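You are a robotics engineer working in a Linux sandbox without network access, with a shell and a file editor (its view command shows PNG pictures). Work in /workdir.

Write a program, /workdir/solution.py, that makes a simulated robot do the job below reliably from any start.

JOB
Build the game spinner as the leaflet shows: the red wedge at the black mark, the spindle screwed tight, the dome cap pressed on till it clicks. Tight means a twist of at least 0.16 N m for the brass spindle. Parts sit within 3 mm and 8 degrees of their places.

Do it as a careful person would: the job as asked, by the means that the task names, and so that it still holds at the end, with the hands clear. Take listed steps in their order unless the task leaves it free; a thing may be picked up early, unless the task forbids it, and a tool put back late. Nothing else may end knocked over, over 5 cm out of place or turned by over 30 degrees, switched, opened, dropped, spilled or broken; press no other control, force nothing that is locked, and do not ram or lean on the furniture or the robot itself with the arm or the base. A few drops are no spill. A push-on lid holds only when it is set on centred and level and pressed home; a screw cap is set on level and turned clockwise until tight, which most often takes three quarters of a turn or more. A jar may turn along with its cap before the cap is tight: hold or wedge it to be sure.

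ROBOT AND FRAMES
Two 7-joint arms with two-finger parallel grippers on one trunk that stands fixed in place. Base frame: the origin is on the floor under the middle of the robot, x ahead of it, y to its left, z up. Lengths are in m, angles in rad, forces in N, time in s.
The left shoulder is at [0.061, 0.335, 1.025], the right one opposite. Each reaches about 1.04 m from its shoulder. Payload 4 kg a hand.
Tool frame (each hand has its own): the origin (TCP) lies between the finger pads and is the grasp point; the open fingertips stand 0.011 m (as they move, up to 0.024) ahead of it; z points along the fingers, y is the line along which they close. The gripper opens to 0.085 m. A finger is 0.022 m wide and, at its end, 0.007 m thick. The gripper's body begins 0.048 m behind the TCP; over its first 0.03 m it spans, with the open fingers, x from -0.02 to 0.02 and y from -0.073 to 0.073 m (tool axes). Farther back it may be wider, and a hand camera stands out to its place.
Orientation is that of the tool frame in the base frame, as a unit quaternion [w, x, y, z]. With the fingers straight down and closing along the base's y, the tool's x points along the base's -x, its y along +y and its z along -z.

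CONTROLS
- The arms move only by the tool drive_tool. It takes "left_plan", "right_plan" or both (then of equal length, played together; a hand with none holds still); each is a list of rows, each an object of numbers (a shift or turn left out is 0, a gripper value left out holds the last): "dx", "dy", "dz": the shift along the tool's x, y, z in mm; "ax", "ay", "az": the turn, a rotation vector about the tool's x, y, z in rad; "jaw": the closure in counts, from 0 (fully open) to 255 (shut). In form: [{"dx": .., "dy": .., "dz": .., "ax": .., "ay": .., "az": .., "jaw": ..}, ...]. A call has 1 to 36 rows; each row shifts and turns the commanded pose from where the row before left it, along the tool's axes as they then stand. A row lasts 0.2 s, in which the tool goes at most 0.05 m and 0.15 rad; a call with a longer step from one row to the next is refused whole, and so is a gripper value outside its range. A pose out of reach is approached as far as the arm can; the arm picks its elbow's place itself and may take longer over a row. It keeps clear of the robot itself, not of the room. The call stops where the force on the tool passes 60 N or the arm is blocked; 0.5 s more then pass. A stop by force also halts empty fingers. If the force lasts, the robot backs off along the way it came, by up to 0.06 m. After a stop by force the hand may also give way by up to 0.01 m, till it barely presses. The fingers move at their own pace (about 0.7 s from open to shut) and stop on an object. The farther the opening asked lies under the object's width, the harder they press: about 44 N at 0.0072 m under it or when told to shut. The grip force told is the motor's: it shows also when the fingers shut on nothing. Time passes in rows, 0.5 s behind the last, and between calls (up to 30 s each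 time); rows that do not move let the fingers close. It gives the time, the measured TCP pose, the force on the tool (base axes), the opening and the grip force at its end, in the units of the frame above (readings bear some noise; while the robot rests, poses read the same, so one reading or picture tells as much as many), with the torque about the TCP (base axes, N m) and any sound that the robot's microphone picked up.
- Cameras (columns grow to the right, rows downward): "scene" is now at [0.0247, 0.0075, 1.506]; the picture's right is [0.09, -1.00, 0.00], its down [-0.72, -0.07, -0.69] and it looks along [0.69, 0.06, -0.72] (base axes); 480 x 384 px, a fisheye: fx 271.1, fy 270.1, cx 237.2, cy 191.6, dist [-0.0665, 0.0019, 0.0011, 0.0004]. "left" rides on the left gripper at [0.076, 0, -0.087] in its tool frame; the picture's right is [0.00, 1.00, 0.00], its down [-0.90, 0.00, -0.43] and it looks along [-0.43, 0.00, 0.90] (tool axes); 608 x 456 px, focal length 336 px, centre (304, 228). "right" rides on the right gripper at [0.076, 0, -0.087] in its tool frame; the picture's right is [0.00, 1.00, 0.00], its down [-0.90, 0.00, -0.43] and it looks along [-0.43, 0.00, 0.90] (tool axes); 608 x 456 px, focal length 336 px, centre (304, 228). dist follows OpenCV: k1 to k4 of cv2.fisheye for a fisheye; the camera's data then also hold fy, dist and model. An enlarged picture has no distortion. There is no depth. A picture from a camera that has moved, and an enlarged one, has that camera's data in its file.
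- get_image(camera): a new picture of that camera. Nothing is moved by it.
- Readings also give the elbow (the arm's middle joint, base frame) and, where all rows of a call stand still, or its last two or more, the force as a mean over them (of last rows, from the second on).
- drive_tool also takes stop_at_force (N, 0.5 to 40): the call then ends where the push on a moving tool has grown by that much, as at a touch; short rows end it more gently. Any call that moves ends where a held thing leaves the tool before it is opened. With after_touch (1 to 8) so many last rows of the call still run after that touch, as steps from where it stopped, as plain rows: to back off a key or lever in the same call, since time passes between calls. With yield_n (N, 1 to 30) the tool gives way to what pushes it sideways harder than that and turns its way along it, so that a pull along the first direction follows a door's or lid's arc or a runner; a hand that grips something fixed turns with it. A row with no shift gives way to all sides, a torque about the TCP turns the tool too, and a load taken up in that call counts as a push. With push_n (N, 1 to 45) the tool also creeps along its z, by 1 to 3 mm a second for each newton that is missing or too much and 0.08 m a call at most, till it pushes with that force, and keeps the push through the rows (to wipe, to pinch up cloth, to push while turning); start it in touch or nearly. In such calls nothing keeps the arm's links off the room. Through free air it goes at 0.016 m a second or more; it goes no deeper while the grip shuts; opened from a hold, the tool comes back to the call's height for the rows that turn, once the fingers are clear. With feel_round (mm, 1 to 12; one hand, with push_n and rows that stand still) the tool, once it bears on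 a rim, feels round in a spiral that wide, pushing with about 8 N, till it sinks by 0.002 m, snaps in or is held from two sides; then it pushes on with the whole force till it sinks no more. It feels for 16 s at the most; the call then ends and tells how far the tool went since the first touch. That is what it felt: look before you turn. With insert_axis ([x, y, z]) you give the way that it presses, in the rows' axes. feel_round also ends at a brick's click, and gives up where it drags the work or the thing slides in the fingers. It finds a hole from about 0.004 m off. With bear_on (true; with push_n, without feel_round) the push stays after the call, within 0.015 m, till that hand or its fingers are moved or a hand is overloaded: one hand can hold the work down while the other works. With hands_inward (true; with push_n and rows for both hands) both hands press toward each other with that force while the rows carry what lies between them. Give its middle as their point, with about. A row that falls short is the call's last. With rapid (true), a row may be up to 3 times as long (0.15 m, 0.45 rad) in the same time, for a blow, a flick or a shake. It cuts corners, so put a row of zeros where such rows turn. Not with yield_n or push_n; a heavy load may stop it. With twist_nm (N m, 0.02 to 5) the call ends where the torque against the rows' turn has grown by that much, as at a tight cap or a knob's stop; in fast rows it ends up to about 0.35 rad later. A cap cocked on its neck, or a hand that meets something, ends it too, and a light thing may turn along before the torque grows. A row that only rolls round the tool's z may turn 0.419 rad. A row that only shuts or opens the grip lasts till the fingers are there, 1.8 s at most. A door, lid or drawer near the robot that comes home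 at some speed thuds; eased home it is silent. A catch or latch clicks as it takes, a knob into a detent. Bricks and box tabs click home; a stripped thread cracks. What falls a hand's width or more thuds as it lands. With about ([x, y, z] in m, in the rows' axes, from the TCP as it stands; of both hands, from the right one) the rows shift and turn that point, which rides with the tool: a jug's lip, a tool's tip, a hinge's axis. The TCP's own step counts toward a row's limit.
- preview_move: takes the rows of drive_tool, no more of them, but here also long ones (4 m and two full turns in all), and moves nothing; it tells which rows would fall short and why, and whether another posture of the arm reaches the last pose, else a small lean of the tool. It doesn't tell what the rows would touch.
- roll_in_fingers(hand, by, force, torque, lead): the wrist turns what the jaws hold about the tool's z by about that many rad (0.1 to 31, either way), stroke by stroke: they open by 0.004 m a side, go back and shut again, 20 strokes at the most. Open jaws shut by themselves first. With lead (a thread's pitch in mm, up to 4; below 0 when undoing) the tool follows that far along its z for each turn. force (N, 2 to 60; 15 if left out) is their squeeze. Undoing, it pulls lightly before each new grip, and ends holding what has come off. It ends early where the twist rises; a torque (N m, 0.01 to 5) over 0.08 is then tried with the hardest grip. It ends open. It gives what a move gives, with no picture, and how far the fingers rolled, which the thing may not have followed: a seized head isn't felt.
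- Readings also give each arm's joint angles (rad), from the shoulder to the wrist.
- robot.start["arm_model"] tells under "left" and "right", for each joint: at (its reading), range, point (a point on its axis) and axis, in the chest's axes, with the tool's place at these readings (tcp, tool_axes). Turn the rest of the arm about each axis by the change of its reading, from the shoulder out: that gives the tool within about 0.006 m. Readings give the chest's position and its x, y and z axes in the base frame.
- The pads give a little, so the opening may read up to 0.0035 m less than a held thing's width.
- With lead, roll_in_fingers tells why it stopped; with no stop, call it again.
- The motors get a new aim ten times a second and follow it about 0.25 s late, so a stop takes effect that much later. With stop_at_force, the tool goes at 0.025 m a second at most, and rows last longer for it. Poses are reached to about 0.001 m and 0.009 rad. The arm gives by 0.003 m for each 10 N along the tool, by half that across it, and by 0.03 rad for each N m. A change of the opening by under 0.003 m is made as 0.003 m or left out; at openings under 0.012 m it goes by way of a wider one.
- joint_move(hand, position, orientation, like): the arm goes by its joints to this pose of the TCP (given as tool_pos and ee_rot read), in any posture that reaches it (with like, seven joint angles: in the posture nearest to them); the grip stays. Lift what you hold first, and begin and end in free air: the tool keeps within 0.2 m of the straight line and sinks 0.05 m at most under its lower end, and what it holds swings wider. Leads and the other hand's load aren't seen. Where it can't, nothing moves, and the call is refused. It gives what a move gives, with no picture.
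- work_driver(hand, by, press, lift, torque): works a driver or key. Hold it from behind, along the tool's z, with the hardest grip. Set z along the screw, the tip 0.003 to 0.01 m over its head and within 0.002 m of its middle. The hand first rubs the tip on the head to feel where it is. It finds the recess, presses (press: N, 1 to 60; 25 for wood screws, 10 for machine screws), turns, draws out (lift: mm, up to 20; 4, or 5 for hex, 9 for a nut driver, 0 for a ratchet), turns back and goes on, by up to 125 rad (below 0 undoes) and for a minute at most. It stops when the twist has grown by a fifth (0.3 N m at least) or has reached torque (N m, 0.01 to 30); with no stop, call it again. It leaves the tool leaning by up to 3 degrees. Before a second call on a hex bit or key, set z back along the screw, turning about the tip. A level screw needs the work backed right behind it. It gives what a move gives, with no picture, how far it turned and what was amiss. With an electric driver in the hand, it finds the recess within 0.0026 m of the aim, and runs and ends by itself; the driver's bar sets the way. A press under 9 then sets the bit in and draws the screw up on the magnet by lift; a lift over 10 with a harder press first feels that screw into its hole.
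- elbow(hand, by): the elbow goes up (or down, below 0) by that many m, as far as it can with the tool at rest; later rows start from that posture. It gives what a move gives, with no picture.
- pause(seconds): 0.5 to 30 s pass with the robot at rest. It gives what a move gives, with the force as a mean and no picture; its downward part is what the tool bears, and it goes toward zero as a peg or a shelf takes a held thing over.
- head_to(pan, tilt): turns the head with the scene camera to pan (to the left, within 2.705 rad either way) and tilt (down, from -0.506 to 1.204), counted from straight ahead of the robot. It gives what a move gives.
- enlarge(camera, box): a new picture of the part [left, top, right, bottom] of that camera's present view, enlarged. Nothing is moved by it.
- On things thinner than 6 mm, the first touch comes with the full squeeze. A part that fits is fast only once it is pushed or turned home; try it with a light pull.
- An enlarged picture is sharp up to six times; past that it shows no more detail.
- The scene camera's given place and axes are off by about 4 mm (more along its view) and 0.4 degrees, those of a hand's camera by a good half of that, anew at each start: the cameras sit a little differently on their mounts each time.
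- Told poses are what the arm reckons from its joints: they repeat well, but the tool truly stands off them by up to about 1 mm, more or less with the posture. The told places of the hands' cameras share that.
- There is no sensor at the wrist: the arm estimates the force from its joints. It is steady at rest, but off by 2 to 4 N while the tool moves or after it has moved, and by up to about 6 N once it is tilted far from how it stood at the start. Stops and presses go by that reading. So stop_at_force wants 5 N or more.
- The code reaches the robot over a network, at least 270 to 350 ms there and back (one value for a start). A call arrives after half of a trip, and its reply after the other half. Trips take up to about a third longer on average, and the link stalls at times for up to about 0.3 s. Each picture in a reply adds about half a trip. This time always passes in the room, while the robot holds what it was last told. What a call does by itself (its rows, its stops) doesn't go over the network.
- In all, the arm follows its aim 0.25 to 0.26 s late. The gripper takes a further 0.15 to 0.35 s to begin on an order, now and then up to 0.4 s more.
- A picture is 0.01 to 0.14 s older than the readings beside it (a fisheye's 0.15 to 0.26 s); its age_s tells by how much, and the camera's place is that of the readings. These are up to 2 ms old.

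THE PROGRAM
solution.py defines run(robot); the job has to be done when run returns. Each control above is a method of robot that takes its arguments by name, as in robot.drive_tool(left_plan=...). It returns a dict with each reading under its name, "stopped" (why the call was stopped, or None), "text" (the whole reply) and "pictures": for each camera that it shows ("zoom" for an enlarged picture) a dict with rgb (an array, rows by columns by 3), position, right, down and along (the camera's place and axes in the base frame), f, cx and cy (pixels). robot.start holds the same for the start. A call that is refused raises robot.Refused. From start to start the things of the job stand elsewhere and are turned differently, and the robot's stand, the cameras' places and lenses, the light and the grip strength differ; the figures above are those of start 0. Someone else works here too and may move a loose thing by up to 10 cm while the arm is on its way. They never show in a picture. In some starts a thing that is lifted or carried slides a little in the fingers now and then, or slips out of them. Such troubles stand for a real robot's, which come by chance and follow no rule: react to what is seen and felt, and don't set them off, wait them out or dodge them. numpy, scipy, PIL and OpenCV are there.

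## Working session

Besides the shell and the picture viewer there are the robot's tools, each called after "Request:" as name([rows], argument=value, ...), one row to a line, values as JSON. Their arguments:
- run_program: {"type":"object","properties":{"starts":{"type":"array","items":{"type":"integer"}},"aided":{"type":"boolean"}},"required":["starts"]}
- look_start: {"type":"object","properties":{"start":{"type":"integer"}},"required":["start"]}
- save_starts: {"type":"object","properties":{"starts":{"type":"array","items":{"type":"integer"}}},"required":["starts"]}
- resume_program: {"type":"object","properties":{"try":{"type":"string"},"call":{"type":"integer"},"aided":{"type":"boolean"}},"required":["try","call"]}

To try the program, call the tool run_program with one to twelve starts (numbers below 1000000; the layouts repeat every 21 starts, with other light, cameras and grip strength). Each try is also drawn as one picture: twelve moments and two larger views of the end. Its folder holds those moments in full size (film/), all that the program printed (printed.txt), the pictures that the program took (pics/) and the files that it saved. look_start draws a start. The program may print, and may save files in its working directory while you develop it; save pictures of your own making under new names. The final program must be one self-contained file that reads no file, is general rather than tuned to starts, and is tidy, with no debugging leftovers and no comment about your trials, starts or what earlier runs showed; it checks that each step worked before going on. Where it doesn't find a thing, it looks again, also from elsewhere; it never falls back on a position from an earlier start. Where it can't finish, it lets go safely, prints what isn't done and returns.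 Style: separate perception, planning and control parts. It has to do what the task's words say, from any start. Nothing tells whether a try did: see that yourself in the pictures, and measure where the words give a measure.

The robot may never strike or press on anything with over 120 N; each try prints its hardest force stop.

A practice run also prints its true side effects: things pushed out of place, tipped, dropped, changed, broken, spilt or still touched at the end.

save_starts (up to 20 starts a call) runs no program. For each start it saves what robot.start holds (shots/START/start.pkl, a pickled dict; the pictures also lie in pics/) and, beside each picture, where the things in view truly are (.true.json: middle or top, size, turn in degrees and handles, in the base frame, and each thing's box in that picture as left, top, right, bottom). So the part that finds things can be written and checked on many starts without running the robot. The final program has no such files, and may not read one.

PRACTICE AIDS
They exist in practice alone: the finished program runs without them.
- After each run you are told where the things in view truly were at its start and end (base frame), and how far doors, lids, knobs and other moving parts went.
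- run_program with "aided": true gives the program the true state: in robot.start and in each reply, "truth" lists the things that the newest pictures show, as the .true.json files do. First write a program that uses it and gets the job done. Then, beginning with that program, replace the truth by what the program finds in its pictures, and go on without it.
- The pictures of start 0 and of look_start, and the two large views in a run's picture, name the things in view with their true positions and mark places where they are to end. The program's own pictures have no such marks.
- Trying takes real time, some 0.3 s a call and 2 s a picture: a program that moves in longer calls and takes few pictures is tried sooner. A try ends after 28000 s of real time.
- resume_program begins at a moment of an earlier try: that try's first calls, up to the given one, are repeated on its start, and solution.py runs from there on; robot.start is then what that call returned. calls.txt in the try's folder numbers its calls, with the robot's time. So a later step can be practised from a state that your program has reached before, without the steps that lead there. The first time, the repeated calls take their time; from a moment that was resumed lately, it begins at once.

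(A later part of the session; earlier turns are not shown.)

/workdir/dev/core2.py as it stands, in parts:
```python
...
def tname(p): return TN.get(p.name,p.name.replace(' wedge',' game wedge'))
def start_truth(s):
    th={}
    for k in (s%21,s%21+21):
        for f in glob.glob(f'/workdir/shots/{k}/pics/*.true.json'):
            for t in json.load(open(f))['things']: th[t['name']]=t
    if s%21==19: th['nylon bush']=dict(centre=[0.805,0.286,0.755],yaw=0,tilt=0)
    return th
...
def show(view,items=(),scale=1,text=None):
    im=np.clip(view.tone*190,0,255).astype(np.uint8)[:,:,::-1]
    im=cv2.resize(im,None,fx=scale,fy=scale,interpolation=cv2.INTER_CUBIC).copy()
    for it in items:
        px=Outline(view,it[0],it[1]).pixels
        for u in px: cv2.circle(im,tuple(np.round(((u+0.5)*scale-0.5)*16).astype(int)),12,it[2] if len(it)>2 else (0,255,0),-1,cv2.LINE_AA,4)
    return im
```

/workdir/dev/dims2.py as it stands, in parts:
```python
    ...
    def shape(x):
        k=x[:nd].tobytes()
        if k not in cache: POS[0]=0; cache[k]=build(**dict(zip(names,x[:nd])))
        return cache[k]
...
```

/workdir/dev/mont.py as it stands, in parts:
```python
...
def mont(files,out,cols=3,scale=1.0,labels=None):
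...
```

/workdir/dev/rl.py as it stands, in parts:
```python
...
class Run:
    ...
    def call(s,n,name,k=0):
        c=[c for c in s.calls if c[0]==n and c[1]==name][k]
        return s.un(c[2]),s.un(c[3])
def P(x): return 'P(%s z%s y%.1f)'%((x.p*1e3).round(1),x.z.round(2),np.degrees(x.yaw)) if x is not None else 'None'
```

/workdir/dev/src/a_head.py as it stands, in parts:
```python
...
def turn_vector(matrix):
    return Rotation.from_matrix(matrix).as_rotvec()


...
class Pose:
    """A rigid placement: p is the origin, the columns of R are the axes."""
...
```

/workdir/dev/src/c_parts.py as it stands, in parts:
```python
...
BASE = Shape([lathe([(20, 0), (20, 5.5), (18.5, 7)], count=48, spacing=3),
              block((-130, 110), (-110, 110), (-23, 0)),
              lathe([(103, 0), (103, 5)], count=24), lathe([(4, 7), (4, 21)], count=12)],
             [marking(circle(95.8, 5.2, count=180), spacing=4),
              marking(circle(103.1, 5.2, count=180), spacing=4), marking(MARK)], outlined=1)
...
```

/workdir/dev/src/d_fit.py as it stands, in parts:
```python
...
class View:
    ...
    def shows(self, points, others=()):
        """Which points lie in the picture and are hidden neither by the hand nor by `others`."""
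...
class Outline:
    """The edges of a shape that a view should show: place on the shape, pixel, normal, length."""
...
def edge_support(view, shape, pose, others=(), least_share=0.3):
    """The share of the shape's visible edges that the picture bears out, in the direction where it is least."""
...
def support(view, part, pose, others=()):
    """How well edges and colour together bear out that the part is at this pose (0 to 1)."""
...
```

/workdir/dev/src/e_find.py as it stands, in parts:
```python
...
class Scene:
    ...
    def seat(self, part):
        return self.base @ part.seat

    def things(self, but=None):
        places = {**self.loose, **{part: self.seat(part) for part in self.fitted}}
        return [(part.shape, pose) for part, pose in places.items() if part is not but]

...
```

```bash
cd /workdir/runs; cat > ../dev/ev.sh <<'EOF'
#!/bin/bash
# ev.sh run from to [width]
awk -v a=$2 -v b=$3 '$1>=a && $1<=b' /workdir/runs/$1*/events.txt | grep -v -e fit_base -e 'fit_loose' | sed -e 's/ tool P/ T/; s/  */ /g; s/\[ /[/g' | cut -c1-${4:-170}
EOF
chmod +x ../dev/ev.sh; for s in 0 7 12 16; do echo == $s; grep -e '====' -e 'survey' 015_start$s/events.txt | awk '{printf "%s:%s ", $1, $2=="===="?$3:$2}'; echo; done; ../dev/ev.sh 015_start16 555 700 200
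```

```text
== 0
65:survey 65:spindle 97:purple 118:yellow 149:teal 184:red 202:orange 222:blue 241:pink 260:green 281:bush 302:arrow 321:collar 341:dome 
== 7
61:survey 61:spindle 94:purple 121:yellow 152:teal 173:red 192:orange 218:blue 238:pink 259:green 279:bush 299:arrow 318:collar 337:dome 
== 12
74:survey 74:spindle 106:purple 129:yellow 150:teal 171:red 351:orange 408:blue 429:pink 459:green 481:bush 502:arrow 521:collar 541:dome 
== 16
49:survey 49:spindle 84:purple 141:yellow 212:teal 233:red 260:orange 285:blue 306:pink 333:green 352:bush 544:arrow 573:collar 
 555 recognise ['arrow'] -> (0.908, P([524.9 575.7 761. ] z[0. 0. 1.] y-90.3)) (0.3s)
 557 recognise ['arrow'] -> (0.830, P([525. 575.6 760.9] z[0. 0. 1.] y-90.3)) (0.4s)
 557 measure ['arrow'] -> P([525. 575.6 760.9] z[0. 0. 1.] y-90.3) T([524.3 562.4 892.5] z[0. -0.02 -1. ] y89.3) open 39.3
 557 locate ['arrow'] -> P([525. 575.6 760.9] z[0. 0. 1.] y-90.3) T([524.3 562.4 892.5] z[0. -0.02 -1. ] y89.3) open 39.3
 557 plan_transfer ['arrow'] -> T(src P([525. 575.6 760.9] z[0. 0. 1.] y-90.3) held P([0. 0. 25.3] z[0. 0. -1.] y180.0) goal P([605.1 370.3 824.9] z[0. 0. 1.] y-89.9) True) (0.5s)
 559 fit_again ['arrow'] -> P([525. 575.5 761.2] z[0. -0. 1.] y-90.3) (0.1s)
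 561 lower [] -> False T([524.1 575.7 786.8] z[0. 0. -1.] y89.6) open 39.3
 563 pick ['arrow'] -> None T([524.8 575.4 802.3] z[0. 0. -1.] y89.6) open 24.8
 566 fit_held ['arrow'] -> P([-0.3 -0. 25.6] z[-0.01 0. -1. ] y180.0) (0.0s)
 568 line_up [] -> None T([605.2 370.5 890.3] z[-0. -0.01 -1. ] y90.0) open 24.8
 569 lower [] -> True T([605.4 370.8 851.4] z[-0. -0.01 -1. ] y90.0) open 24.8
 569 insert [] -> True T([605.4 370.8 851.4] z[-0. -0.01 -1. ] y90.0) open 24.8
 573 fit_seated ['arrow'] -> (0.930, P([605.1 370.5 825.4] z[0. -0.01 1. ] y-90.0)) (0.0s)
 573 is_seated ['arrow'] -> True T([604.8 370.9 877. ] z[-0. -0.01 -1. ] y90.0) open 38.0
 573 ==== collar
 576 recognise ['collar'] -> (0.937, P([425.3 355.9 761.1] z[1. -0.04 0. ] y-65.3)) (0.5s)
 578 fit_pair ['collar'] -> (0.937, P([425.2 355.7 760.1] z[1. -0.04 -0. ] y88.1)) (0.9s)
 578 measure ['collar'] -> P([425.2 355.7 760.1] z[1. -0.04 -0. ] y88.1) T([418.3 349.5 886.6] z[-0.02 -0.01 -1. ] y29.8) open 38.0
 578 locate ['collar'] -> P([425.2 355.7 760.1] z[1. -0.04 -0. ] y88.1) T([418.3 349.5 886.6] z[-0.02 -0.01 -1. ] y29.8) open 38.0
 578 plan_transfer ['collar'] -> T(src P([425.2 355.7 760.1] z[1. -0.04 -0. ] y-91.9) held P([1. 0. 17.6] z[1. 0. -0.] y180.0) goal P([364.8 398. 760.4] z[0. -1. 0.] y45.0) False) (3.6s)
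 580 fit_again ['collar'] -> P([425.2 355.6 760.2] z[1. -0.04 -0. ] y-92.4) (0.0s)
 582 lower [] -> False T([424.2 354.8 777.2] z[0. 0.06 -1. ] y-2.5) open 33.3
 584 pick ['collar'] -> None T([424.1 354.6 792.7] z[-0. 0.07 -1. ] y-2.5) open 20.8
 587 fit_held ['collar'] -> P([1.4 -0. 17.2] z[1. -0. -0.01] y152.7) (0.0s)
 589 lower [] -> True T([364.6 399.4 778.1] z[0. 0.01 -1. ] y-89.8) open 20.8
 591 set_down [] -> None T([364.3 399.3 809.4] z[0. 0.01 -1. ] y-89.8) open 32.8
 593 recognise ['collar'] -> (0.977, P([363.8 398.6 760.5] z[0. -1. 0.] y-1.7)) (0.5s)
 595 fit_pair ['collar'] -> (0.555, P([363.7 398.2 761.7] z[0.01 -1. -0. ] y1.0)) (0.7s)
 595 measure ['collar'] -> P([363.7 398.2 761.7] z[0.01 -1. -0. ] y1.0) T([375.8 400.6 886.2] z[0.02 0.01 -1. ] y-150.1) open 32.8
 595 locate ['collar'] -> P([363.7 398.2 761.7] z[0.01 -1. -0. ] y1.0) T([375.8 400.6 886.2] z[0.02 0.01 -1. ] y-150.1) open 32.8
 595 plan_transfer ['collar'] -> T(src P([363.7 389.2 761.7] z[-0.01 1. 0. ] y-179.0) held P([-12.2 0. 24.7] z[0.93 0. -0.38] y180.0) goal P([364.8 393.5 749.9] z[0. 0. 1.] y-120.0) False) (11.3s)
 597 fit_again ['collar'] -> P([363.8 391.7 761.5] z[-0.01 1. 0. ] y-179.6) (0.0s)
 599 lower [] -> False T([362.6 411.9 779.8] z[0.05 -0.37 -0.93] y89.0) open 32.8
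 601 pick ['collar'] -> None T([362.2 412.1 794.6] z[0.05 -0.37 -0.93] y88.8) open 19.5
```

View /workdir/runs/015_start7/film.png

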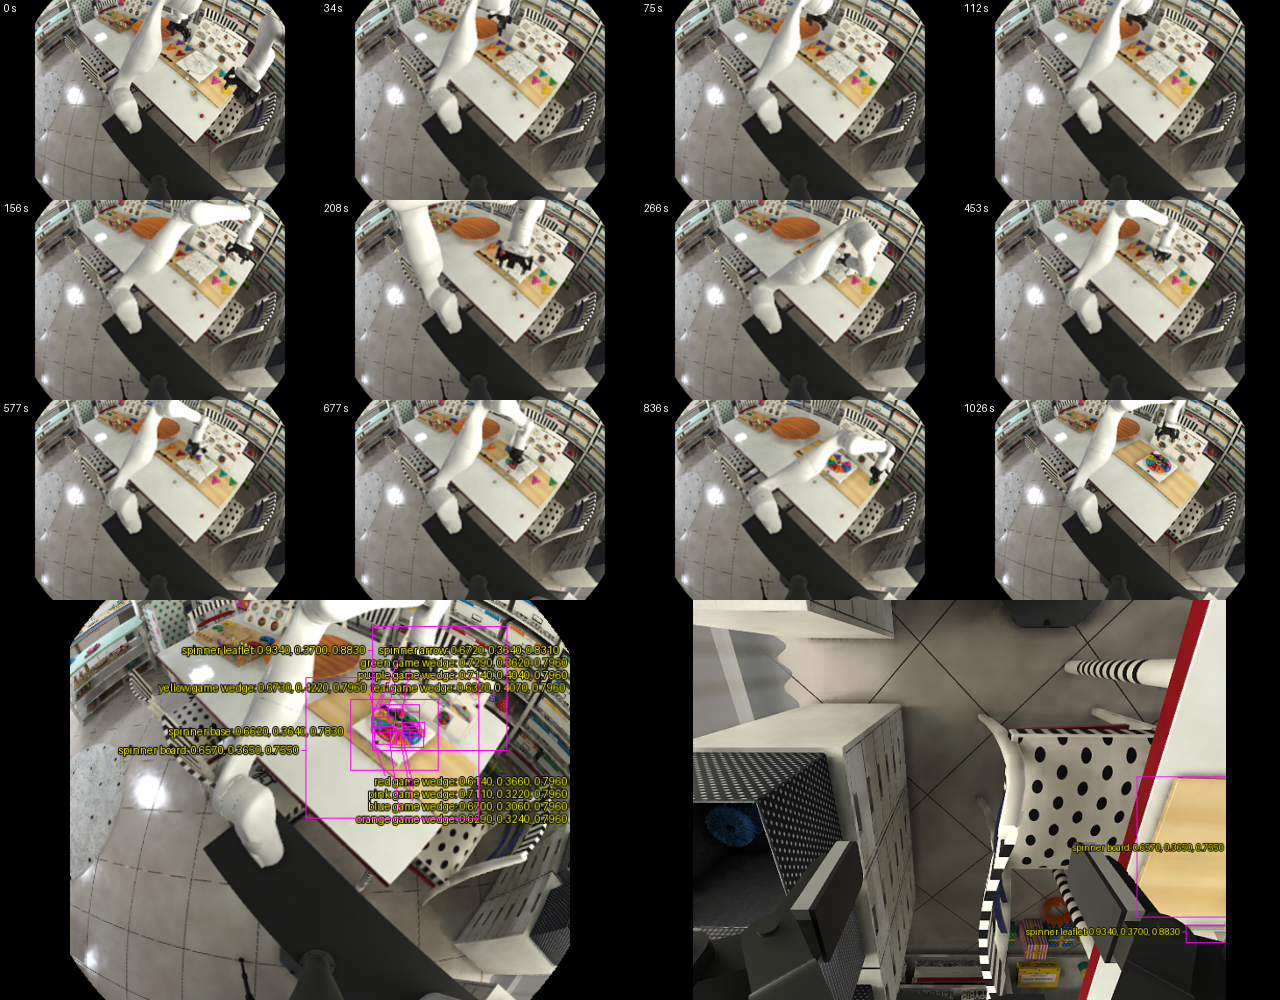

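```bash
cd /workdir/dev; cat > rows.py <<'EOF'
from rl import *
r=Run(sys.argv[1])
def pose(rep):
    w,x,y,z=rep['left_ee_rot']; return Pose(rep['left_tool_pos'],Rotation.from_quat([x,y,z,w]).as_matrix())
for n in range(int(sys.argv[2]),int(sys.argv[3])+1):
    if n not in r.replies: continue
    name,kw,rep=r.replies[n]
    if 'left_ee_rot' not in rep or name in('enlarge','get_image'): print(n,name); continue
    p=pose(rep)
    print(n,name[:5],len(kw.get('left_plan',[])),{k:v for k,v in kw.items() if 'plan' not in k},P(p),'op %.1f'%(rep['left_opening']*1e3),'F',rep['left_ft_force'],'J',np.round(rep['left_joint angles'],2).tolist() if len(sys.argv)>4 else '',(rep['stopped'] or '')[:110])
EOF
python3 rows.py 015_start16 598 610 j; ./ev.sh 015_start16 352 545 150 | grep -v -e recognise -e sightings| head -70
```

```text
598 drive 2 {} P([362.9 411.8 812.7] z[ 0.05 -0.37 -0.93] y89.0) op 32.8 F [0.8, -2.2, 2.0] J [-0.39, 0.55, 0.29, 2.18, -0.72, 0.78, -0.3] 
599 drive 17 {'stop_at_force': 8} P([362.6 411.9 779.8] z[ 0.05 -0.37 -0.93] y89.0) op 32.8 F [0.3, -3.6, -0.4] J [-0.43, 0.64, 0.24, 2.2, -0.8, 0.69, -0.2] 
600 drive 1 {} P([362.3 411.9 780.2] z[ 0.05 -0.37 -0.93] y88.8) op 19.5 F [-0.1, -3.1, 0.4] J [-0.43, 0.63, 0.24, 2.2, -0.8, 0.69, -0.2] 
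601 drive 3 {} P([362.2 412.1 794.6] z[ 0.05 -0.37 -0.93] y88.8) op 19.5 F [0.8, -1.0, 0.3] J [-0.41, 0.6, 0.26, 2.19, -0.77, 0.73, -0.24] 
602 drive 2 {} P([362.2 412.3 797.1] z[ 0.05 -0.37 -0.93] y88.8) op 19.5 F [1.5, -2.8, 0.7] J [-0.41, 0.59, 0.26, 2.19, -0.76, 0.74, -0.25] 
603 drive 16 {} P([360.5 400.5 797.7] z[ 0.24  0.11 -0.97] y80.3) op 19.5 F [-0.9, -0.8, -1.9] J [-0.5, 0.48, -0.43, 2.53, -1.25, -0.28, 0.02] 
604 drive 36 {} P([360.7 400.2 814.5] z[ 0.24  0.11 -0.97] y-85.1) op 19.5 F [-1.5, -2.1, -2.5] J [-0.32, 0.38, -0.2, 2.51, -1.59, -0.15, -3.03] 
606 drive 36 {} P([368.1 421.1 800.6] z[ 0.1  -0.52 -0.85] y4.3) op 19.5 F [2.8, -0.8, 0.3] J [-1.5, 1.61, -1.7, 2.07, -2.01, -1.32, 2.54] 
 352 fit_seated ['green wedge'] -> (0.943, P([605.4 369.8 783.2] z[-0. -0. 1.] y0.4)) (0.1s)
 352 is_seated ['green wedge'] -> True T([669.7 370.5 846.9] z[-0.01 -0.01 -1. ] y-149.7) open 25.5
 352 ==== bush
 357 fit_pair ['bush'] -> (0.192, P([782. 469.8 769.3] z[-0.17 0.98 0.13] y92.0)) (0.7s)
 357 measure ['bush'] -> None T([760.4 477.4 884.8] z[0.32 0. -0.95] y-179.7) open 25.5
 370 fit_pair ['bush'] -> (0.021, P([702.5 465.5 785.3] z[0.95 0. 0.31] y-0.4)) (0.8s)
 370 measure ['bush'] -> None T([707.3 452.9 922.1] z[0.01 -0.02 -1. ] y104.7) open 25.5
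 391 measure ['bush'] -> None T([608. 370.6 921.3] z[0. 0.02 -1. ] y-88.4) open 25.5
 393 measure ['bush'] -> None T([608.3 370.6 921.1] z[0. 0.02 -1. ] y-88.4) open 25.5
 406 fit_pair ['bush'] -> (0.127, P([774. 387.2 759.9] z[1. 0. 0.04] y12.9)) (0.7s)
 406 measure ['bush'] -> None T([729.6 357.4 908. ] z[0.36 0.2 -0.91] y28.2) open 25.5
 429 fit_pair ['bush'] -> (0.496, P([769.4 455.1 765.7] z[0.86 -0. 0.51] y0.2)) (0.8s)
 429 measure ['bush'] -> P([769.4 455.1 765.7] z[0.86 -0. 0.51] y0.2) T([755.4 445.1 885.5] z[0.3 0.12 -0.95] y-157.6) open 25.5
 429 locate ['bush'] -> P([769.4 455.1 765.7] z[0.86 -0. 0.51] y0.2) T([755.4 445.1 885.5] z[0.3 0.12 -0.95] y-157.6) open 25.5
 429 plan_transfer ['bush'] -> T(src P([769.4 455.1 765.7] z[0.86 -0. 0.51] y-27.8) held P([4.6 0. 19.3] z[-0.93 0. -0.38] y180.0) goal P([364.7 473.5
 432 fit_again ['bush'] -> P([769.6 455.1 765.7] z[0.86 -0. 0.51] y-27.6) (0.0s)
 434 lower [] -> True T([771.3 460.4 809.1] z[0.13 -0.23 -0.96] y174.4) open 35.5
 435 !! pick: the fingers met something on their way down
 441 fit_pair ['bush'] -> (0.201, P([788.3 461.1 762.5] z[-0.26 0.93 0.26] y97.2)) (0.8s)
 441 measure ['bush'] -> None T([769.6 446.4 924.7] z[0.13 0.1 -0.99] y-140.9) open 35.5
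 470 measure ['bush'] -> None T([607.9 370.6 921.3] z[-0. 0.02 -1. ] y-88.2) open 35.5
 503 fit_pair ['bush'] -> (0.260, P([589.2 369.6 795.9] z[0.9 0.44 -0.04] y-160.5)) (0.8s)
 503 measure ['bush'] -> None T([616.2 350.8 920.2] z[0.02 -0.02 -1. ] y143.3) open 35.5
 514 measure ['bush'] -> None T([707.4 258. 920.4] z[0.01 -0.03 -1. ] y118.4) open 35.5
 516 measure ['bush'] -> None T([768.8 283.9 923.5] z[0.15 -0.09 -0.98] y148.3) open 35.5
 519 measure ['bush'] -> None T([606.4 -23.4 886.6] z[0.03 -0.01 -1. ] y163.4) open 35.5
 521 measure ['bush'] -> None T([606.5 -23.3 886.9] z[0.03 -0.01 -1. ] y163.5) open 35.5
 528 fit_pair ['bush'] -> (0.702, P([387.8 373.5 750. ] z[0. 0. 1.] y-0.1)) (0.9s)
 528 measure ['bush'] -> P([387.8 373.5 750. ] z[0. 0. 1.] y-0.1) T([398.6 380.4 880.9] z[0.02 0.01 -1. ] y-148.0) open 35.5
 528 locate ['bush'] -> P([387.8 373.5 750. ] z[0. 0. 1.] y-0.1) T([398.6 380.4 880.9] z[0.02 0.01 -1. ] y-148.0) open 35.5
 528 plan_transfer ['bush'] -> T(src P([387.8 373.5 750. ] z[0. 0. 1.] y29.9) held P([0. 0. 25.9] z[0. 0. -1.] y180.0) goal P([605.2 370.5 814.8] z[0.
 530 fit_again ['bush'] -> P([387.9 373.5 750.1] z[-0. 0. 1.] y29.9) (0.0s)
 532 lower [] -> False T([388.1 373.6 775.5] z[0. -0. -1.] y-150.1) open 35.5
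 534 pick ['bush'] -> None T([387.4 373.3 790.8] z[0. -0. -1.] y-150.1) open 22.7
 537 fit_held ['bush'] -> P([0.6 -0. 25.1] z[-0.01 -0. -1. ] y-180.0) (0.0s)
 539 line_up [] -> None T([605.8 370.5 889.7] z[0. 0. -1.] y-149.6) open 22.7
 540 lower [] -> True T([605.4 370.6 841.1] z[0. 0. -1.] y-149.6) open 22.7
 540 insert [] -> True T([605.4 370.6 841.1] z[0. 0. -1.] y-149.6) open 22.7
 544 fit_seated ['bush'] -> (0.889, P([605. 370.5 815.9] z[0. 0. 1.] y0.1)) (0.0s)
 544 is_seated ['bush'] -> True T([605.3 370.6 864.3] z[0. 0. -1.] y-149.6) open 36.5
 544 ==== arrow
```

```bash
cd /workdir/dev; cat > t7.py <<'EOF'
from rl import *
ims=[];L=[]
for s in (0,7,12,16):
    r=Run('015_start%d'%s); th=start_truth(s); o=''
    for c in r.calls:
        if c[1]=='recognise' and c[2][1][2][1] in('bush','collar','dome cap','spindle') and c[3][1][0]>0.5:
            a,res=r.call(c[0],'recognise'); part=a[2]
            true=np.linalg.norm(res[1](part.shape.middle)-th[tname(part)]['centre'])<0.012
            o+=' %d:%s%.2f%s'%(c[0],part.name[:2],res[0],'T' if true else '')
            if (not true and res[0]>0.58 and c[0]<540) or (true and res[0]<0.72):
                ims.append(show(a[0],[(part.shape,res[1])])[60:400,100:500]); L.append('%d/%d %s %.2f %s'%(s,c[0],part.name,res[0],true))
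    print(s,o)
print(len(ims))
mont(ims[:24],'m.png',6,0.65,L)
EOF
python3 t7.py
```

```text
0  33:co0.54 48:sp0.88T 53:bu0.96T 60:do0.86T 61:co0.86T 68:sp0.74T 284:bu0.94T 324:co0.86T 344:do0.95T
7  26:do0.57 52:bu0.88T 59:sp0.91T 60:do0.94T 61:co0.88T 63:sp0.88T 282:bu0.97T 321:co0.86T 340:do0.94T
12  30:co0.54 53:co0.99T 56:sp0.87T 57:do0.93T 58:bu0.59 65:bu0.69 67:bu0.50 72:bu0.80T 76:sp0.82T 483:bu0.85T 524:co0.93T 544:do0.94T
16  30:bu0.82 42:sp0.93T 46:co0.78T 49:do0.96T 360:bu0.50 385:bu0.51 396:bu0.51 404:bu0.52 418:bu0.66 438:bu0.50 491:bu0.54 506:bu0.69 508:bu0.51 524:bu0.92T 526:bu0.69T 576:co0.94T 593:co0.98
6
```

View /workdir/dev/m.png

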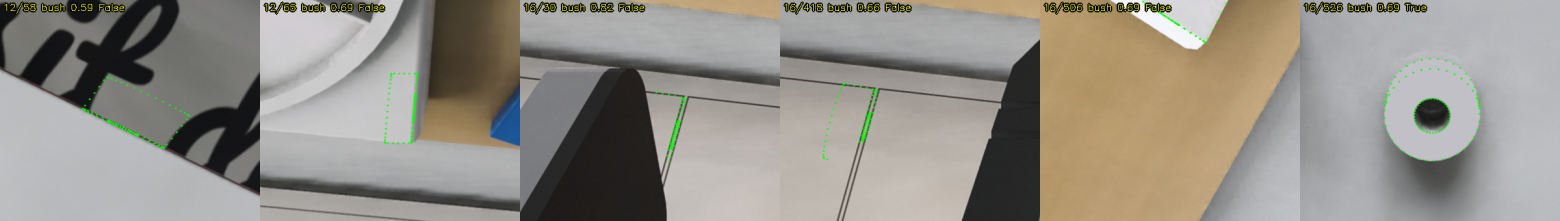

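```bash
cd /workdir/dev; ./ev.sh 015_start12 171 352 175 | grep -v -e recognise -e sightings | head -64
```

```text
 171 fit_seated ['teal wedge'] -> (0.898, P([654.9 369.3 782.8] z[0.01 0.01 1. ] y135.9)) (0.0s)
 171 is_seated ['teal wedge'] -> True T([609.4 414.7 849. ] z[0. -0. -1.] y-30.3) open 26.4
 171 ==== red wedge
 173 measure ['red wedge'] -> P([579. 541.7 760.5] z[0. 0. 1.] y-0.1) T([625.6 548.3 899.6] z[-0.02 0.01 -1. ] y-30.3) open 26.4
 173 locate ['red wedge'] -> P([579. 541.7 760.5] z[0. 0. 1.] y-0.1) T([625.6 548.3 899.6] z[-0.02 0.01 -1. ] y-30.3) open 26.4
 173 plan_transfer ['red wedge'] -> T(src P([579. 541.7 760.5] z[0. 0. 1.] y-0.1) held P([64. 0. 34.3] z[0. 0. -1.] y-180.0) goal P([654.4 369.1 782.7] z[0. 0. 1.] y-179.9) Tr
 175 fit_again ['red wedge'] -> P([579.3 542.6 760.4] z[-0. 0. 1.] y-1.1) (0.0s)
 177 lower [] -> False T([643.4 541. 795.2] z[0.01 -0. -1. ] y179.0) open 26.4
 179 pick ['red wedge'] -> None T([643.3 541.2 810.4] z[0.01 -0. -1. ] y179.0) open 14.0
 182 fit_held ['red wedge'] -> P([64.2 -1.3 34.2] z[0.01 -0.01 -1. ] y178.6) (0.0s)
 184 line_up [] -> None T([590.2 369.3 830.8] z[0.01 0. -1. ] y-1.3) open 14.0
 185 lower [] -> True T([590.1 368.8 817.1] z[0.01 0. -1. ] y-1.3) open 14.0
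 185 insert [] -> True T([590.1 368.8 817.1] z[0.01 0. -1. ] y-1.3) open 14.0
 189 fit_seated ['red wedge'] -> (0.000, P([653.9 369.6 782.3] z[0. -0.03 1. ] y179.9)) (0.0s)
 189 is_seated ['red wedge'] -> False T([590.3 369.1 849.3] z[0.01 0. -1. ] y-1.3) open 26.4
 193 fit_pair ['red wedge'] -> (0.448, P([654.6 367.7 783.6] z[0. 0.03 1. ] y179.7)) (1.2s)
 193 measure ['red wedge'] -> None T([591.7 379.7 925.5] z[-0.01 0.02 -1. ] y-61.5) open 26.4
 200 fit_pair ['red wedge'] -> (0.393, P([654.6 367.6 785. ] z[-0.02 -0.04 1. ] y179.6)) (0.9s)
 200 measure ['red wedge'] -> None T([604.6 378.6 923.8] z[0.01 0.02 -1. ] y-121.4) open 26.4
 208 fit_pair ['red wedge'] -> (0.384, P([654.6 367.7 785. ] z[-0.01 0.02 1. ] y179.8)) (0.9s)
 208 measure ['red wedge'] -> None T([606.6 376.6 924. ] z[0.02 0.02 -1. ] y-136.9) open 26.4
 216 fit_pair ['red wedge'] -> (0.365, P([653.8 365.8 790. ] z[-0. -0.01 1. ] y179.8)) (0.9s)
 216 measure ['red wedge'] -> None T([607.6 374.9 922.8] z[0.02 0.02 -1. ] y-148.2) open 26.4
 221 fit_pair ['red wedge'] -> (0.662, P([653.9 367.8 785.8] z[-0. 0.03 1. ] y179.8)) (0.8s)
 221 measure ['red wedge'] -> P([653.9 367.8 785.8] z[-0. 0.03 1. ] y179.8) T([607.7 362.5 925. ] z[0.02 -0.01 -1. ] y151.5) open 26.4
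 221 locate ['red wedge'] -> P([653.9 367.8 785.8] z[-0. 0.03 1. ] y179.8) T([607.7 362.5 925. ] z[0.02 -0.01 -1. ] y151.5) open 26.4
 221 plan_transfer ['red wedge'] -> T(src P([653.9 367.8 785.8] z[-0. 0.03 1. ] y179.8) held P([-45.3 -45.3 34.3] z[-0. 0. -1.] y45.0) goal P([654.4 369.2 782.7] z[0. 0. 1.] y
 224 fit_again ['red wedge'] -> P([653.5 366.8 785.9] z[-0. 0.03 1. ] y179.4) (0.0s)
 226 lower [] -> False T([589.4 368.7 819.8] z[0. -0.03 -1. ] y-135.5) open 26.4
 228 pick ['red wedge'] -> None T([588.9 368.2 835.4] z[0. -0.03 -1. ] y-135.5) open 14.0
 231 fit_held ['red wedge'] -> P([-46.6 -44.9 34.5] z[0.02 -0.01 -1. ] y44.5) (0.0s)
 235 line_up [] -> None T([591.5 368.2 831.9] z[-0.03 -0.02 -1. ] y-135.4) open 14.0
 236 lower [] -> True T([591. 368.7 825.6] z[-0.03 -0.02 -1. ] y-135.4) open 14.0
 238 fit_held ['red wedge'] -> P([-48.6 -44.4 32. ] z[0.09 -0. -1. ] y43.7) (0.7s)
 242 line_up [] -> None T([590.9 369.8 832.7] z[-0.07 -0.07 -0.99] y-136.5) open 14.0
 243 lower [] -> True T([590.5 369.3 823.5] z[-0.07 -0.07 -0.99] y-136.5) open 14.0
 245 fit_held ['red wedge'] -> P([-49.9 -45.2 23.9] z[0.32 0.01 -0.95] y46.3) (0.6s)
 249 fit_held ['red wedge'] -> P([-48.9 -45.8 26.6] z[0.2 0. -0.98] y46.4) (0.8s)
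 252 insert [] -> False T([591.8 370.2 836.9] z[-0.14 -0.14 -0.98] y-134.4) open 14.0
 255 fit_held ['red wedge'] -> P([-49. -45.8 26.9] z[0.2 0. -0.98] y46.4) (0.0s)
 257 lower [] -> True T([410.3 394.9 786.2] z[-0.14 -0.14 -0.98] y-134.2) open 14.0
 259 set_down [] -> None T([409.5 394.6 817.8] z[-0.14 -0.14 -0.98] y-134.2) open 26.4
 261 measure ['red wedge'] -> P([472.7 393.4 749. ] z[0. 0. 1.] y-179.9) T([423.2 402.5 890.3] z[0.02 0.02 -1. ] y-134.3) open 26.4
 261 locate ['red wedge'] -> P([472.7 393.4 749. ] z[0. 0. 1.] y-179.9) T([423.2 402.5 890.3] z[0.02 0.02 -1. ] y-134.3) open 26.4
 261 plan_transfer ['red wedge'] -> T(src P([472.7 393.4 749. ] z[0. 0. 1.] y-179.9) held P([64. 0. 34.3] z[0. 0. -1.] y180.0) goal P([654.8 369.3 782.7] z[0. 0. 1.] y180.0) T
 263 fit_again ['red wedge'] -> P([471.9 393.3 749. ] z[0. 0. 1.] y-179.9) (0.0s)
 265 lower [] -> False T([407.9 393.2 783.5] z[0. 0. -1.] y0.2) open 26.4
 267 pick ['red wedge'] -> None T([408.4 393.1 799. ] z[0. 0. -1.] y0.2) open 14.0
 270 fit_held ['red wedge'] -> P([65. 4.2 31.7] z[0.01 -0. -1. ] y-176.3) (0.8s)
 271 insert [] -> False T([590.3 369.3 834.8] z[0. 0. -1.] y0.2) open 14.0
 274 fit_held ['red wedge'] -> P([64.6 5.7 32.3] z[0. 0. -1.] y-174.7) (0.0s)
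 276 lower [] -> True T([407.5 394.2 782.2] z[0. 0. -1.] y1.5) open 14.0
 278 set_down [] -> None T([407.4 394.3 815.9] z[0. -0. -1.] y1.5) open 26.4
 280 measure ['red wedge'] -> P([471.6 389.9 748.8] z[0. 0. 1.] y176.3) T([401.6 393.5 890.4] z[-0.02 -0. -1. ] y1.5) open 26.4
 280 locate ['red wedge'] -> P([471.6 389.9 748.8] z[0. 0. 1.] y176.3) T([401.6 393.5 890.4] z[-0.02 -0. -1. ] y1.5) open 26.4
 280 plan_transfer ['red wedge'] -> T(src P([471.6 389.9 748.8] z[0. 0. 1.] y176.3) held P([64. 0. 34.3] z[0. 0. -1.] y180.0) goal P([654.6 369.2 782.6] z[0. 0. 1.] y180.0) Tr
 282 fit_again ['red wedge'] -> P([471.1 390. 748.7] z[0. -0. 1.] y176.3) (0.0s)
 284 lower [] -> False T([407.1 394.1 782.8] z[-0. 0. -1.] y-3.7) open 26.4
 286 pick ['red wedge'] -> None T([407.8 393.9 798.2] z[0. -0. -1.] y-3.7) open 14.0
 289 fit_held ['red wedge'] -> P([64.2 -0.6 34.3] z[0.01 -0. -1. ] y179.4) (0.0s)
 291 line_up [] -> None T([589.9 369. 830.4] z[0.01 0. -1. ] y-0.6) open 14.0
 292 lower [] -> True T([588.7 369.2 819.1] z[0.01 0. -1. ] y-0.6) open 14.0
 294 fit_held ['red wedge'] -> P([65. -1.4 31.9] z[-0.02 -0. -1. ] y178.9) (0.8s)
 297 line_up [] -> None T([590.7 369.2 830.1] z[-0.03 -0.01 -1. ] y-1.2) open 14.0
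```

```bash
cd /workdir/dev; cat > t8.py <<'EOF'
from rl import *
r=Run('015_start12'); ims=[];L=[]
a,res=r.call(189,'fit_seated'); ims.append(show(a[0],[(a[2].shape,res[1])])); L.append('189 seated')
print(a[0].shows(res[1](a[2].shape.body)).sum(), edge_support(a[0],a[2].shape,res[1]), Outline(a[0],a[2].shape,res[1]).share)
for n in (193,221):
    a,res=r.call(n,'fit_pair')
    for v in a[:2]:
        ims.append(show(v,[(a[3].shape,res[1])])); L.append('%d pair %.2f / seat %.2f'%(n,support(v,a[3],res[1],a[2].things(a[3])+[(BASE,a[2].base)]),support(v,a[3],a[2].seat(a[3]),a[2].things(a[3])+[(BASE,a[2].base)])))
for n in (182,238,245,270):
    a,res=r.call(n,'fit_held'); ims.append(show(a[0],[(a[1].shape,a[0].tool@res)])); L.append('%d held %.2f'%(n,edge_support(a[0],a[1].shape,a[0].tool@res)))
mont(ims,'m.png',3,0.85,L)
EOF
python3 t8.py
```

```text
14 0.8340874618944989 0.9311594202898551
```

View /workdir/dev/m.png

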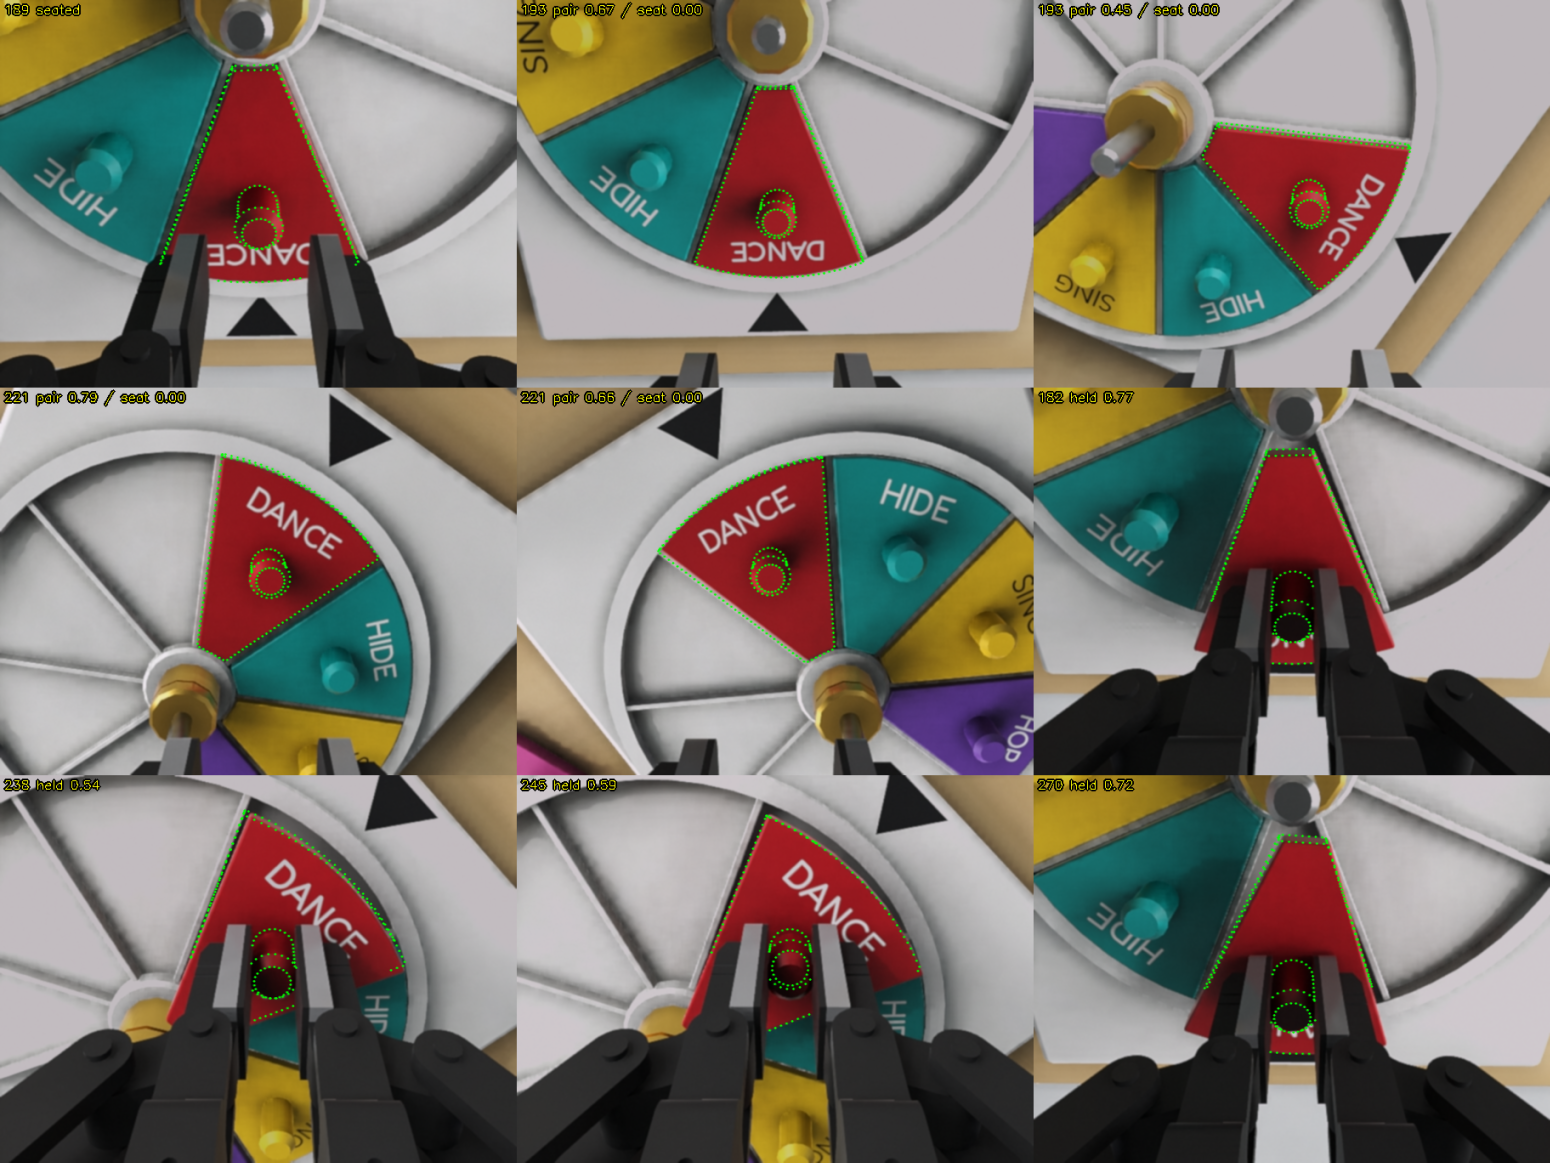

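```bash
cd /workdir/dev; cat > t9.py <<'EOF'
from rl import *
for name in sys.argv[1:]:
    r=Run(name); print(name); last=-99
    for c in r.calls:
        if c[1]=='fit_held':
            (v,part,held),res=r.call(c[0],'fit_held')
            if res is None: print('  ',c[0],part.name,None); continue
            d=(res(part.grip_point)-held(part.grip_point))*1e3; w=np.degrees(turn_vector(res.R@held.R.T))
            if part.is_round: w=np.degrees(np.cross(held.z,res.z))
            if np.abs(d).max()>0.7 or np.abs(w).max()>1: print('  ',c[0],'+' if c[0]-last<12 else ' ',part.name[:6],'yaw %4d'%np.degrees(held.yaw),'d',d.round(1),'w',w.round(1),'s %.2f -> %.2f'%(edge_support(v,part.shape,v.tool@held),edge_support(v,part.shape,v.tool@res)))
            last=c[0]
EOF
python3 t9.py 014 015_start0 015_start7 015_start12 015_start16
```

```text
014
   103   yellow yaw -179 d [-0.8  0.  -0.6] w [-0.   2.7 -2.7] s 0.14 -> 0.66
   125   teal w yaw  -45 d [ 0.7 -0.   0.2] w [ 0.  -0.7  0.3] s 0.32 -> 0.71
   176   orange yaw  179 d [-0.  -0.1 -0.5] w [0.2 0.1 3. ] s 0.44 -> 0.80
   260   green  yaw  -45 d [ 0.7 -0.3 -0.5] w [ 0.5  3.3 -0.3] s 0.20 -> 0.90
015_start0
   78   spindl yaw -179 d [-0.9  0.1 -0.4] w [-0.   0.2  0. ] s 0.11 -> 0.82
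   130   yellow yaw -179 d [-0.7  0.1 -1.1] w [ 0.1 -0.3  8.8] s 0.10 -> 0.55
   136 + yellow yaw -170 d [ 0.5  0.  -0.8] w [ 0.1  0.2 -2.7] s 0.51 -> 0.87
   163   teal w yaw  -45 d [ 0.9  0.  -0.1] w [ 0.2 -0.9 -0.2] s 0.34 -> 0.69
   195   red we yaw  179 d [ 0.2  0.2 -0.7] w [-0.2 -0.4 -3.7] s 0.37 -> 0.80
   215   orange yaw  -75 d [-0.1 -0.   0.8] w [ 0.1 -0.2 -0. ] s 0.47 -> 0.66
   234   blue w yaw  -15 d [-0.1  0.1  1. ] w [ 0.  -0.  -0.4] s 0.38 -> 0.76
   273   green  yaw  -46 d [ 0.7 -0.1 -0.1] w [ 0.5  0.2 -0.1] s 0.26 -> 0.91
015_start7
   75   spindl yaw -179 d [-0.2 -0.1  0.9] w [-0.  -1.   0.1] s 0.18 -> 0.95
   132   yellow yaw -179 d [-0.1  0.  -0.8] w [-0.   0.1  0.8] s 0.44 -> 0.83
   184   red we yaw -179 d [ 0.4  0.1 -0.9] w [-0.  -0.5 -0.1] s 0.74 -> 0.85
   270   green  yaw  -45 d [ 0.7  0.  -0.8] w [-0.1 -0.  -0.2] s 0.71 -> 0.89
015_start12
   182   red we yaw -179 d [ 0.1  0.1 -0.8] w [-0.5 -0.6 -1.4] s 0.37 -> 0.77
   231   red we yaw   45 d [-0.7 -0.1  1.2] w [-0.3 -1.3 -0.6] s 0.32 -> 0.89
   238 + red we yaw   44 d [-0.4 -0.2  0.6] w [ 0.3 -3.5 -0.9] s 0.25 -> 0.54
   245 + red we yaw   43 d [-0.3  0.2  3.5] w [  0.1 -13.6   1.2] s 0.35 -> 0.59
   249 + red we yaw   46 d [-0.4  0.2 -3.6] w [-0.4  7.2  0.9] s 0.53 -> 0.85
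   270   red we yaw -179 d [ 1.1 -0.  -3. ] w [-0.1 -0.1  3.6] s 0.20 -> 0.72
   274 + red we yaw -176 d [-0.3 -0.   0.7] w [0.2 0.1 1.5] s 0.59 -> 0.75
   294 + red we yaw  179 d [ 0.2 -0.3 -0.2] w [-0.   2.  -0.4] s 0.41 -> 0.48
   300 + red we yaw  178 d [-0.1 -0.1  0.1] w [-0.1  1.6  0.6] s 0.53 -> 0.57
   306 + red we yaw  179 d [-0.2 -0.1  0.4] w [0.1 1.9 0.2] s 0.47 -> 0.59
   315 + red we yaw  179 d [-0.2 -0.   0.4] w [0.3 1.4 0.2] s 0.47 -> 0.49
   330   red we yaw  179 d [ 0.4 -0.1 -0.8] w [-0.1 -0.8 -0.6] s 0.44 -> 0.58
   337 + red we yaw  179 d [ 0.1 -0.2  0. ] w [-0.2  2.   0.2] s 0.46 -> 0.61
   373   orange yaw  179 d [-0.4  0.1 -0.8] w [-0.2  0.5 -2.8] s 0.24 -> 0.74
   378 + orange yaw  176 d [ 0.5 -0.  -0.7] w [-0.3 -0.3 -0.8] s 0.74 -> 0.77
   443   pink w yaw -164 d [-1.  -0.  -0.8] w [ 0.1 -0.6 -2.3] s 0.17 -> 0.68
   450 + pink w yaw -167 d [ 0.8 -0.  -0.9] w [ 0.3  0.3 -1.3] s 0.66 -> 0.66
   495   bush yaw -179 d [ 0.8  0.  -0.4] w [-0.  -0.3 -0. ] s 0.46 -> 0.88
015_start16
   126   purple yaw    0 d [-0.6  0.2  4.5] w [-0.1  2.5  0.7] s 0.25 -> 0.76
   225   teal w yaw -165 d [ 0.2 -0.1 -0.7] w [-0.1  0.  -0.1] s 0.79 -> 0.89
   252 + red we yaw  -14 d [-0.2  0.2  0.1] w [-0.2 -2.6  0.2] s 0.52 -> 0.79
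```

```bash
cd /workdir/dev; awk '$1>=288 && $1<=351' ../runs/015_start12/events.txt | grep -e fit_base -e fit_held -e line_up -e lower -e insert -e '!!' | sed -e 's/ tool P/ T/; s/  */ /g; s/\[ /[/g' | cut -c1-130; cat > t10.py <<'EOF'
from rl import *
r=Run('015_start12'); ims=[];L=[]
for n in (289,294,300,306,330,337):
    a,res=r.call(n,'fit_held'); ims.append(show(a[0],[(a[1].shape,a[0].tool@res)],1.6)[20:520,230:730]); L.append('%d held %.2f'%(n,edge_support(a[0],a[1].shape,a[0].tool@res)))
mont(ims,'m.png',3,1,L)
EOF
python3 t10.py
```

```text
 289 fit_held ['red wedge'] -> P([64.2 -0.6 34.3] z[0.01 -0. -1. ] y179.4) (0.0s)
 290 fit_base [] -> P([654.5 369.1 783.8] z[0. 0. 1.] y-0.0) (0.0s)
 291 line_up [] -> None T([589.9 369. 830.4] z[0.01 0. -1. ] y-0.6) open 14.0
 292 lower [] -> True T([588.7 369.2 819.1] z[0.01 0. -1. ] y-0.6) open 14.0
 294 fit_held ['red wedge'] -> P([65. -1.4 31.9] z[-0.02 -0. -1. ] y178.9) (0.8s)
 295 fit_base [] -> P([654.5 369. 783.8] z[0. 0. 1.] y-0.1) (0.0s)
 297 line_up [] -> None T([590.7 369.2 830.1] z[-0.03 -0.01 -1. ] y-1.2) open 14.0
 298 lower [] -> True T([590.4 369.3 820.5] z[-0.03 -0.01 -1. ] y-1.2) open 14.0
 300 fit_held ['red wedge'] -> P([65.3 -0.7 30.1] z[-0.05 -0.01 -1. ] y179.5) (0.8s)
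 301 fit_base [] -> P([654.5 369. 783.8] z[0. 0. 1.] y-0.1) (0.0s)
 303 line_up [] -> None T([591.1 369. 830.5] z[-0.06 -0. -1. ] y-0.7) open 14.0
 304 lower [] -> True T([590.7 369.2 821.4] z[-0.05 -0.01 -1. ] y-0.7) open 14.0
 306 fit_held ['red wedge'] -> P([65.5 -0.6 28.3] z[-0.08 -0. -1. ] y179.7) (0.8s)
 307 fit_base [] -> P([654.6 369.2 783.9] z[0. 0. 1.] y-0.1) (0.0s)
 310 line_up [] -> None T([592.3 369.4 830.7] z[-0.1 -0.01 -0.99] y-0.3) open 14.0
 311 lower [] -> True T([591.9 369.3 822.6] z[-0.1 -0.01 -0.99] y-0.3) open 14.0
 312 insert [] -> False T([593. 368.7 834.7] z[-0.1 -0.01 -0.99] y-0.4) open 14.0
 315 fit_held ['red wedge'] -> P([65.7 -0.4 27.2] z[-0.11 0. -0.99] y180.0) (0.6s)
 317 lower [] -> True T([410.6 393.3 783.1] z[-0.11 -0. -0.99] y0.1) open 14.0
 325 lower [] -> False T([408.5 393. 782.6] z[-0. 0. -1.] y0.1) open 26.0
 330 fit_held ['red wedge'] -> P([64.2 -0.7 34.5] z[0.02 -0. -1. ] y179.4) (0.7s)
 331 fit_base [] -> P([654.7 369.1 783.5] z[0. 0. 1.] y-0.1) (0.0s)
 334 line_up [] -> None T([590.2 368.4 830.1] z[0.01 -0.01 -1. ] y-0.7) open 14.0
 335 lower [] -> True T([589.5 368.5 821.2] z[0.01 -0.01 -1. ] y-0.7) open 14.0
 337 fit_held ['red wedge'] -> P([64.9 -0.6 32.3] z[-0.02 -0.01 -1. ] y179.6) (0.7s)
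 338 fit_base [] -> P([654.6 369.2 783.7] z[0. 0. 1.] y-0.1) (0.0s)
 340 line_up [] -> None T([590.7 369.3 830.6] z[-0.02 0. -1. ] y-0.2) open 14.0
 341 lower [] -> False T([590. 369.2 815.8] z[-0.02 0. -1. ] y-0.2) open 14.0
 341 insert [] -> True T([590. 369.2 815.8] z[-0.02 0. -1. ] y-0.2) open 14.0
 344 fit_base [] -> P([654.7 369.3 783.7] z[0. 0. 1.] y0.0) (0.0s)
 350 fit_base [] -> P([654.8 368.9 783.7] z[0. 0. 1.] y0.0) (0.0s)
```

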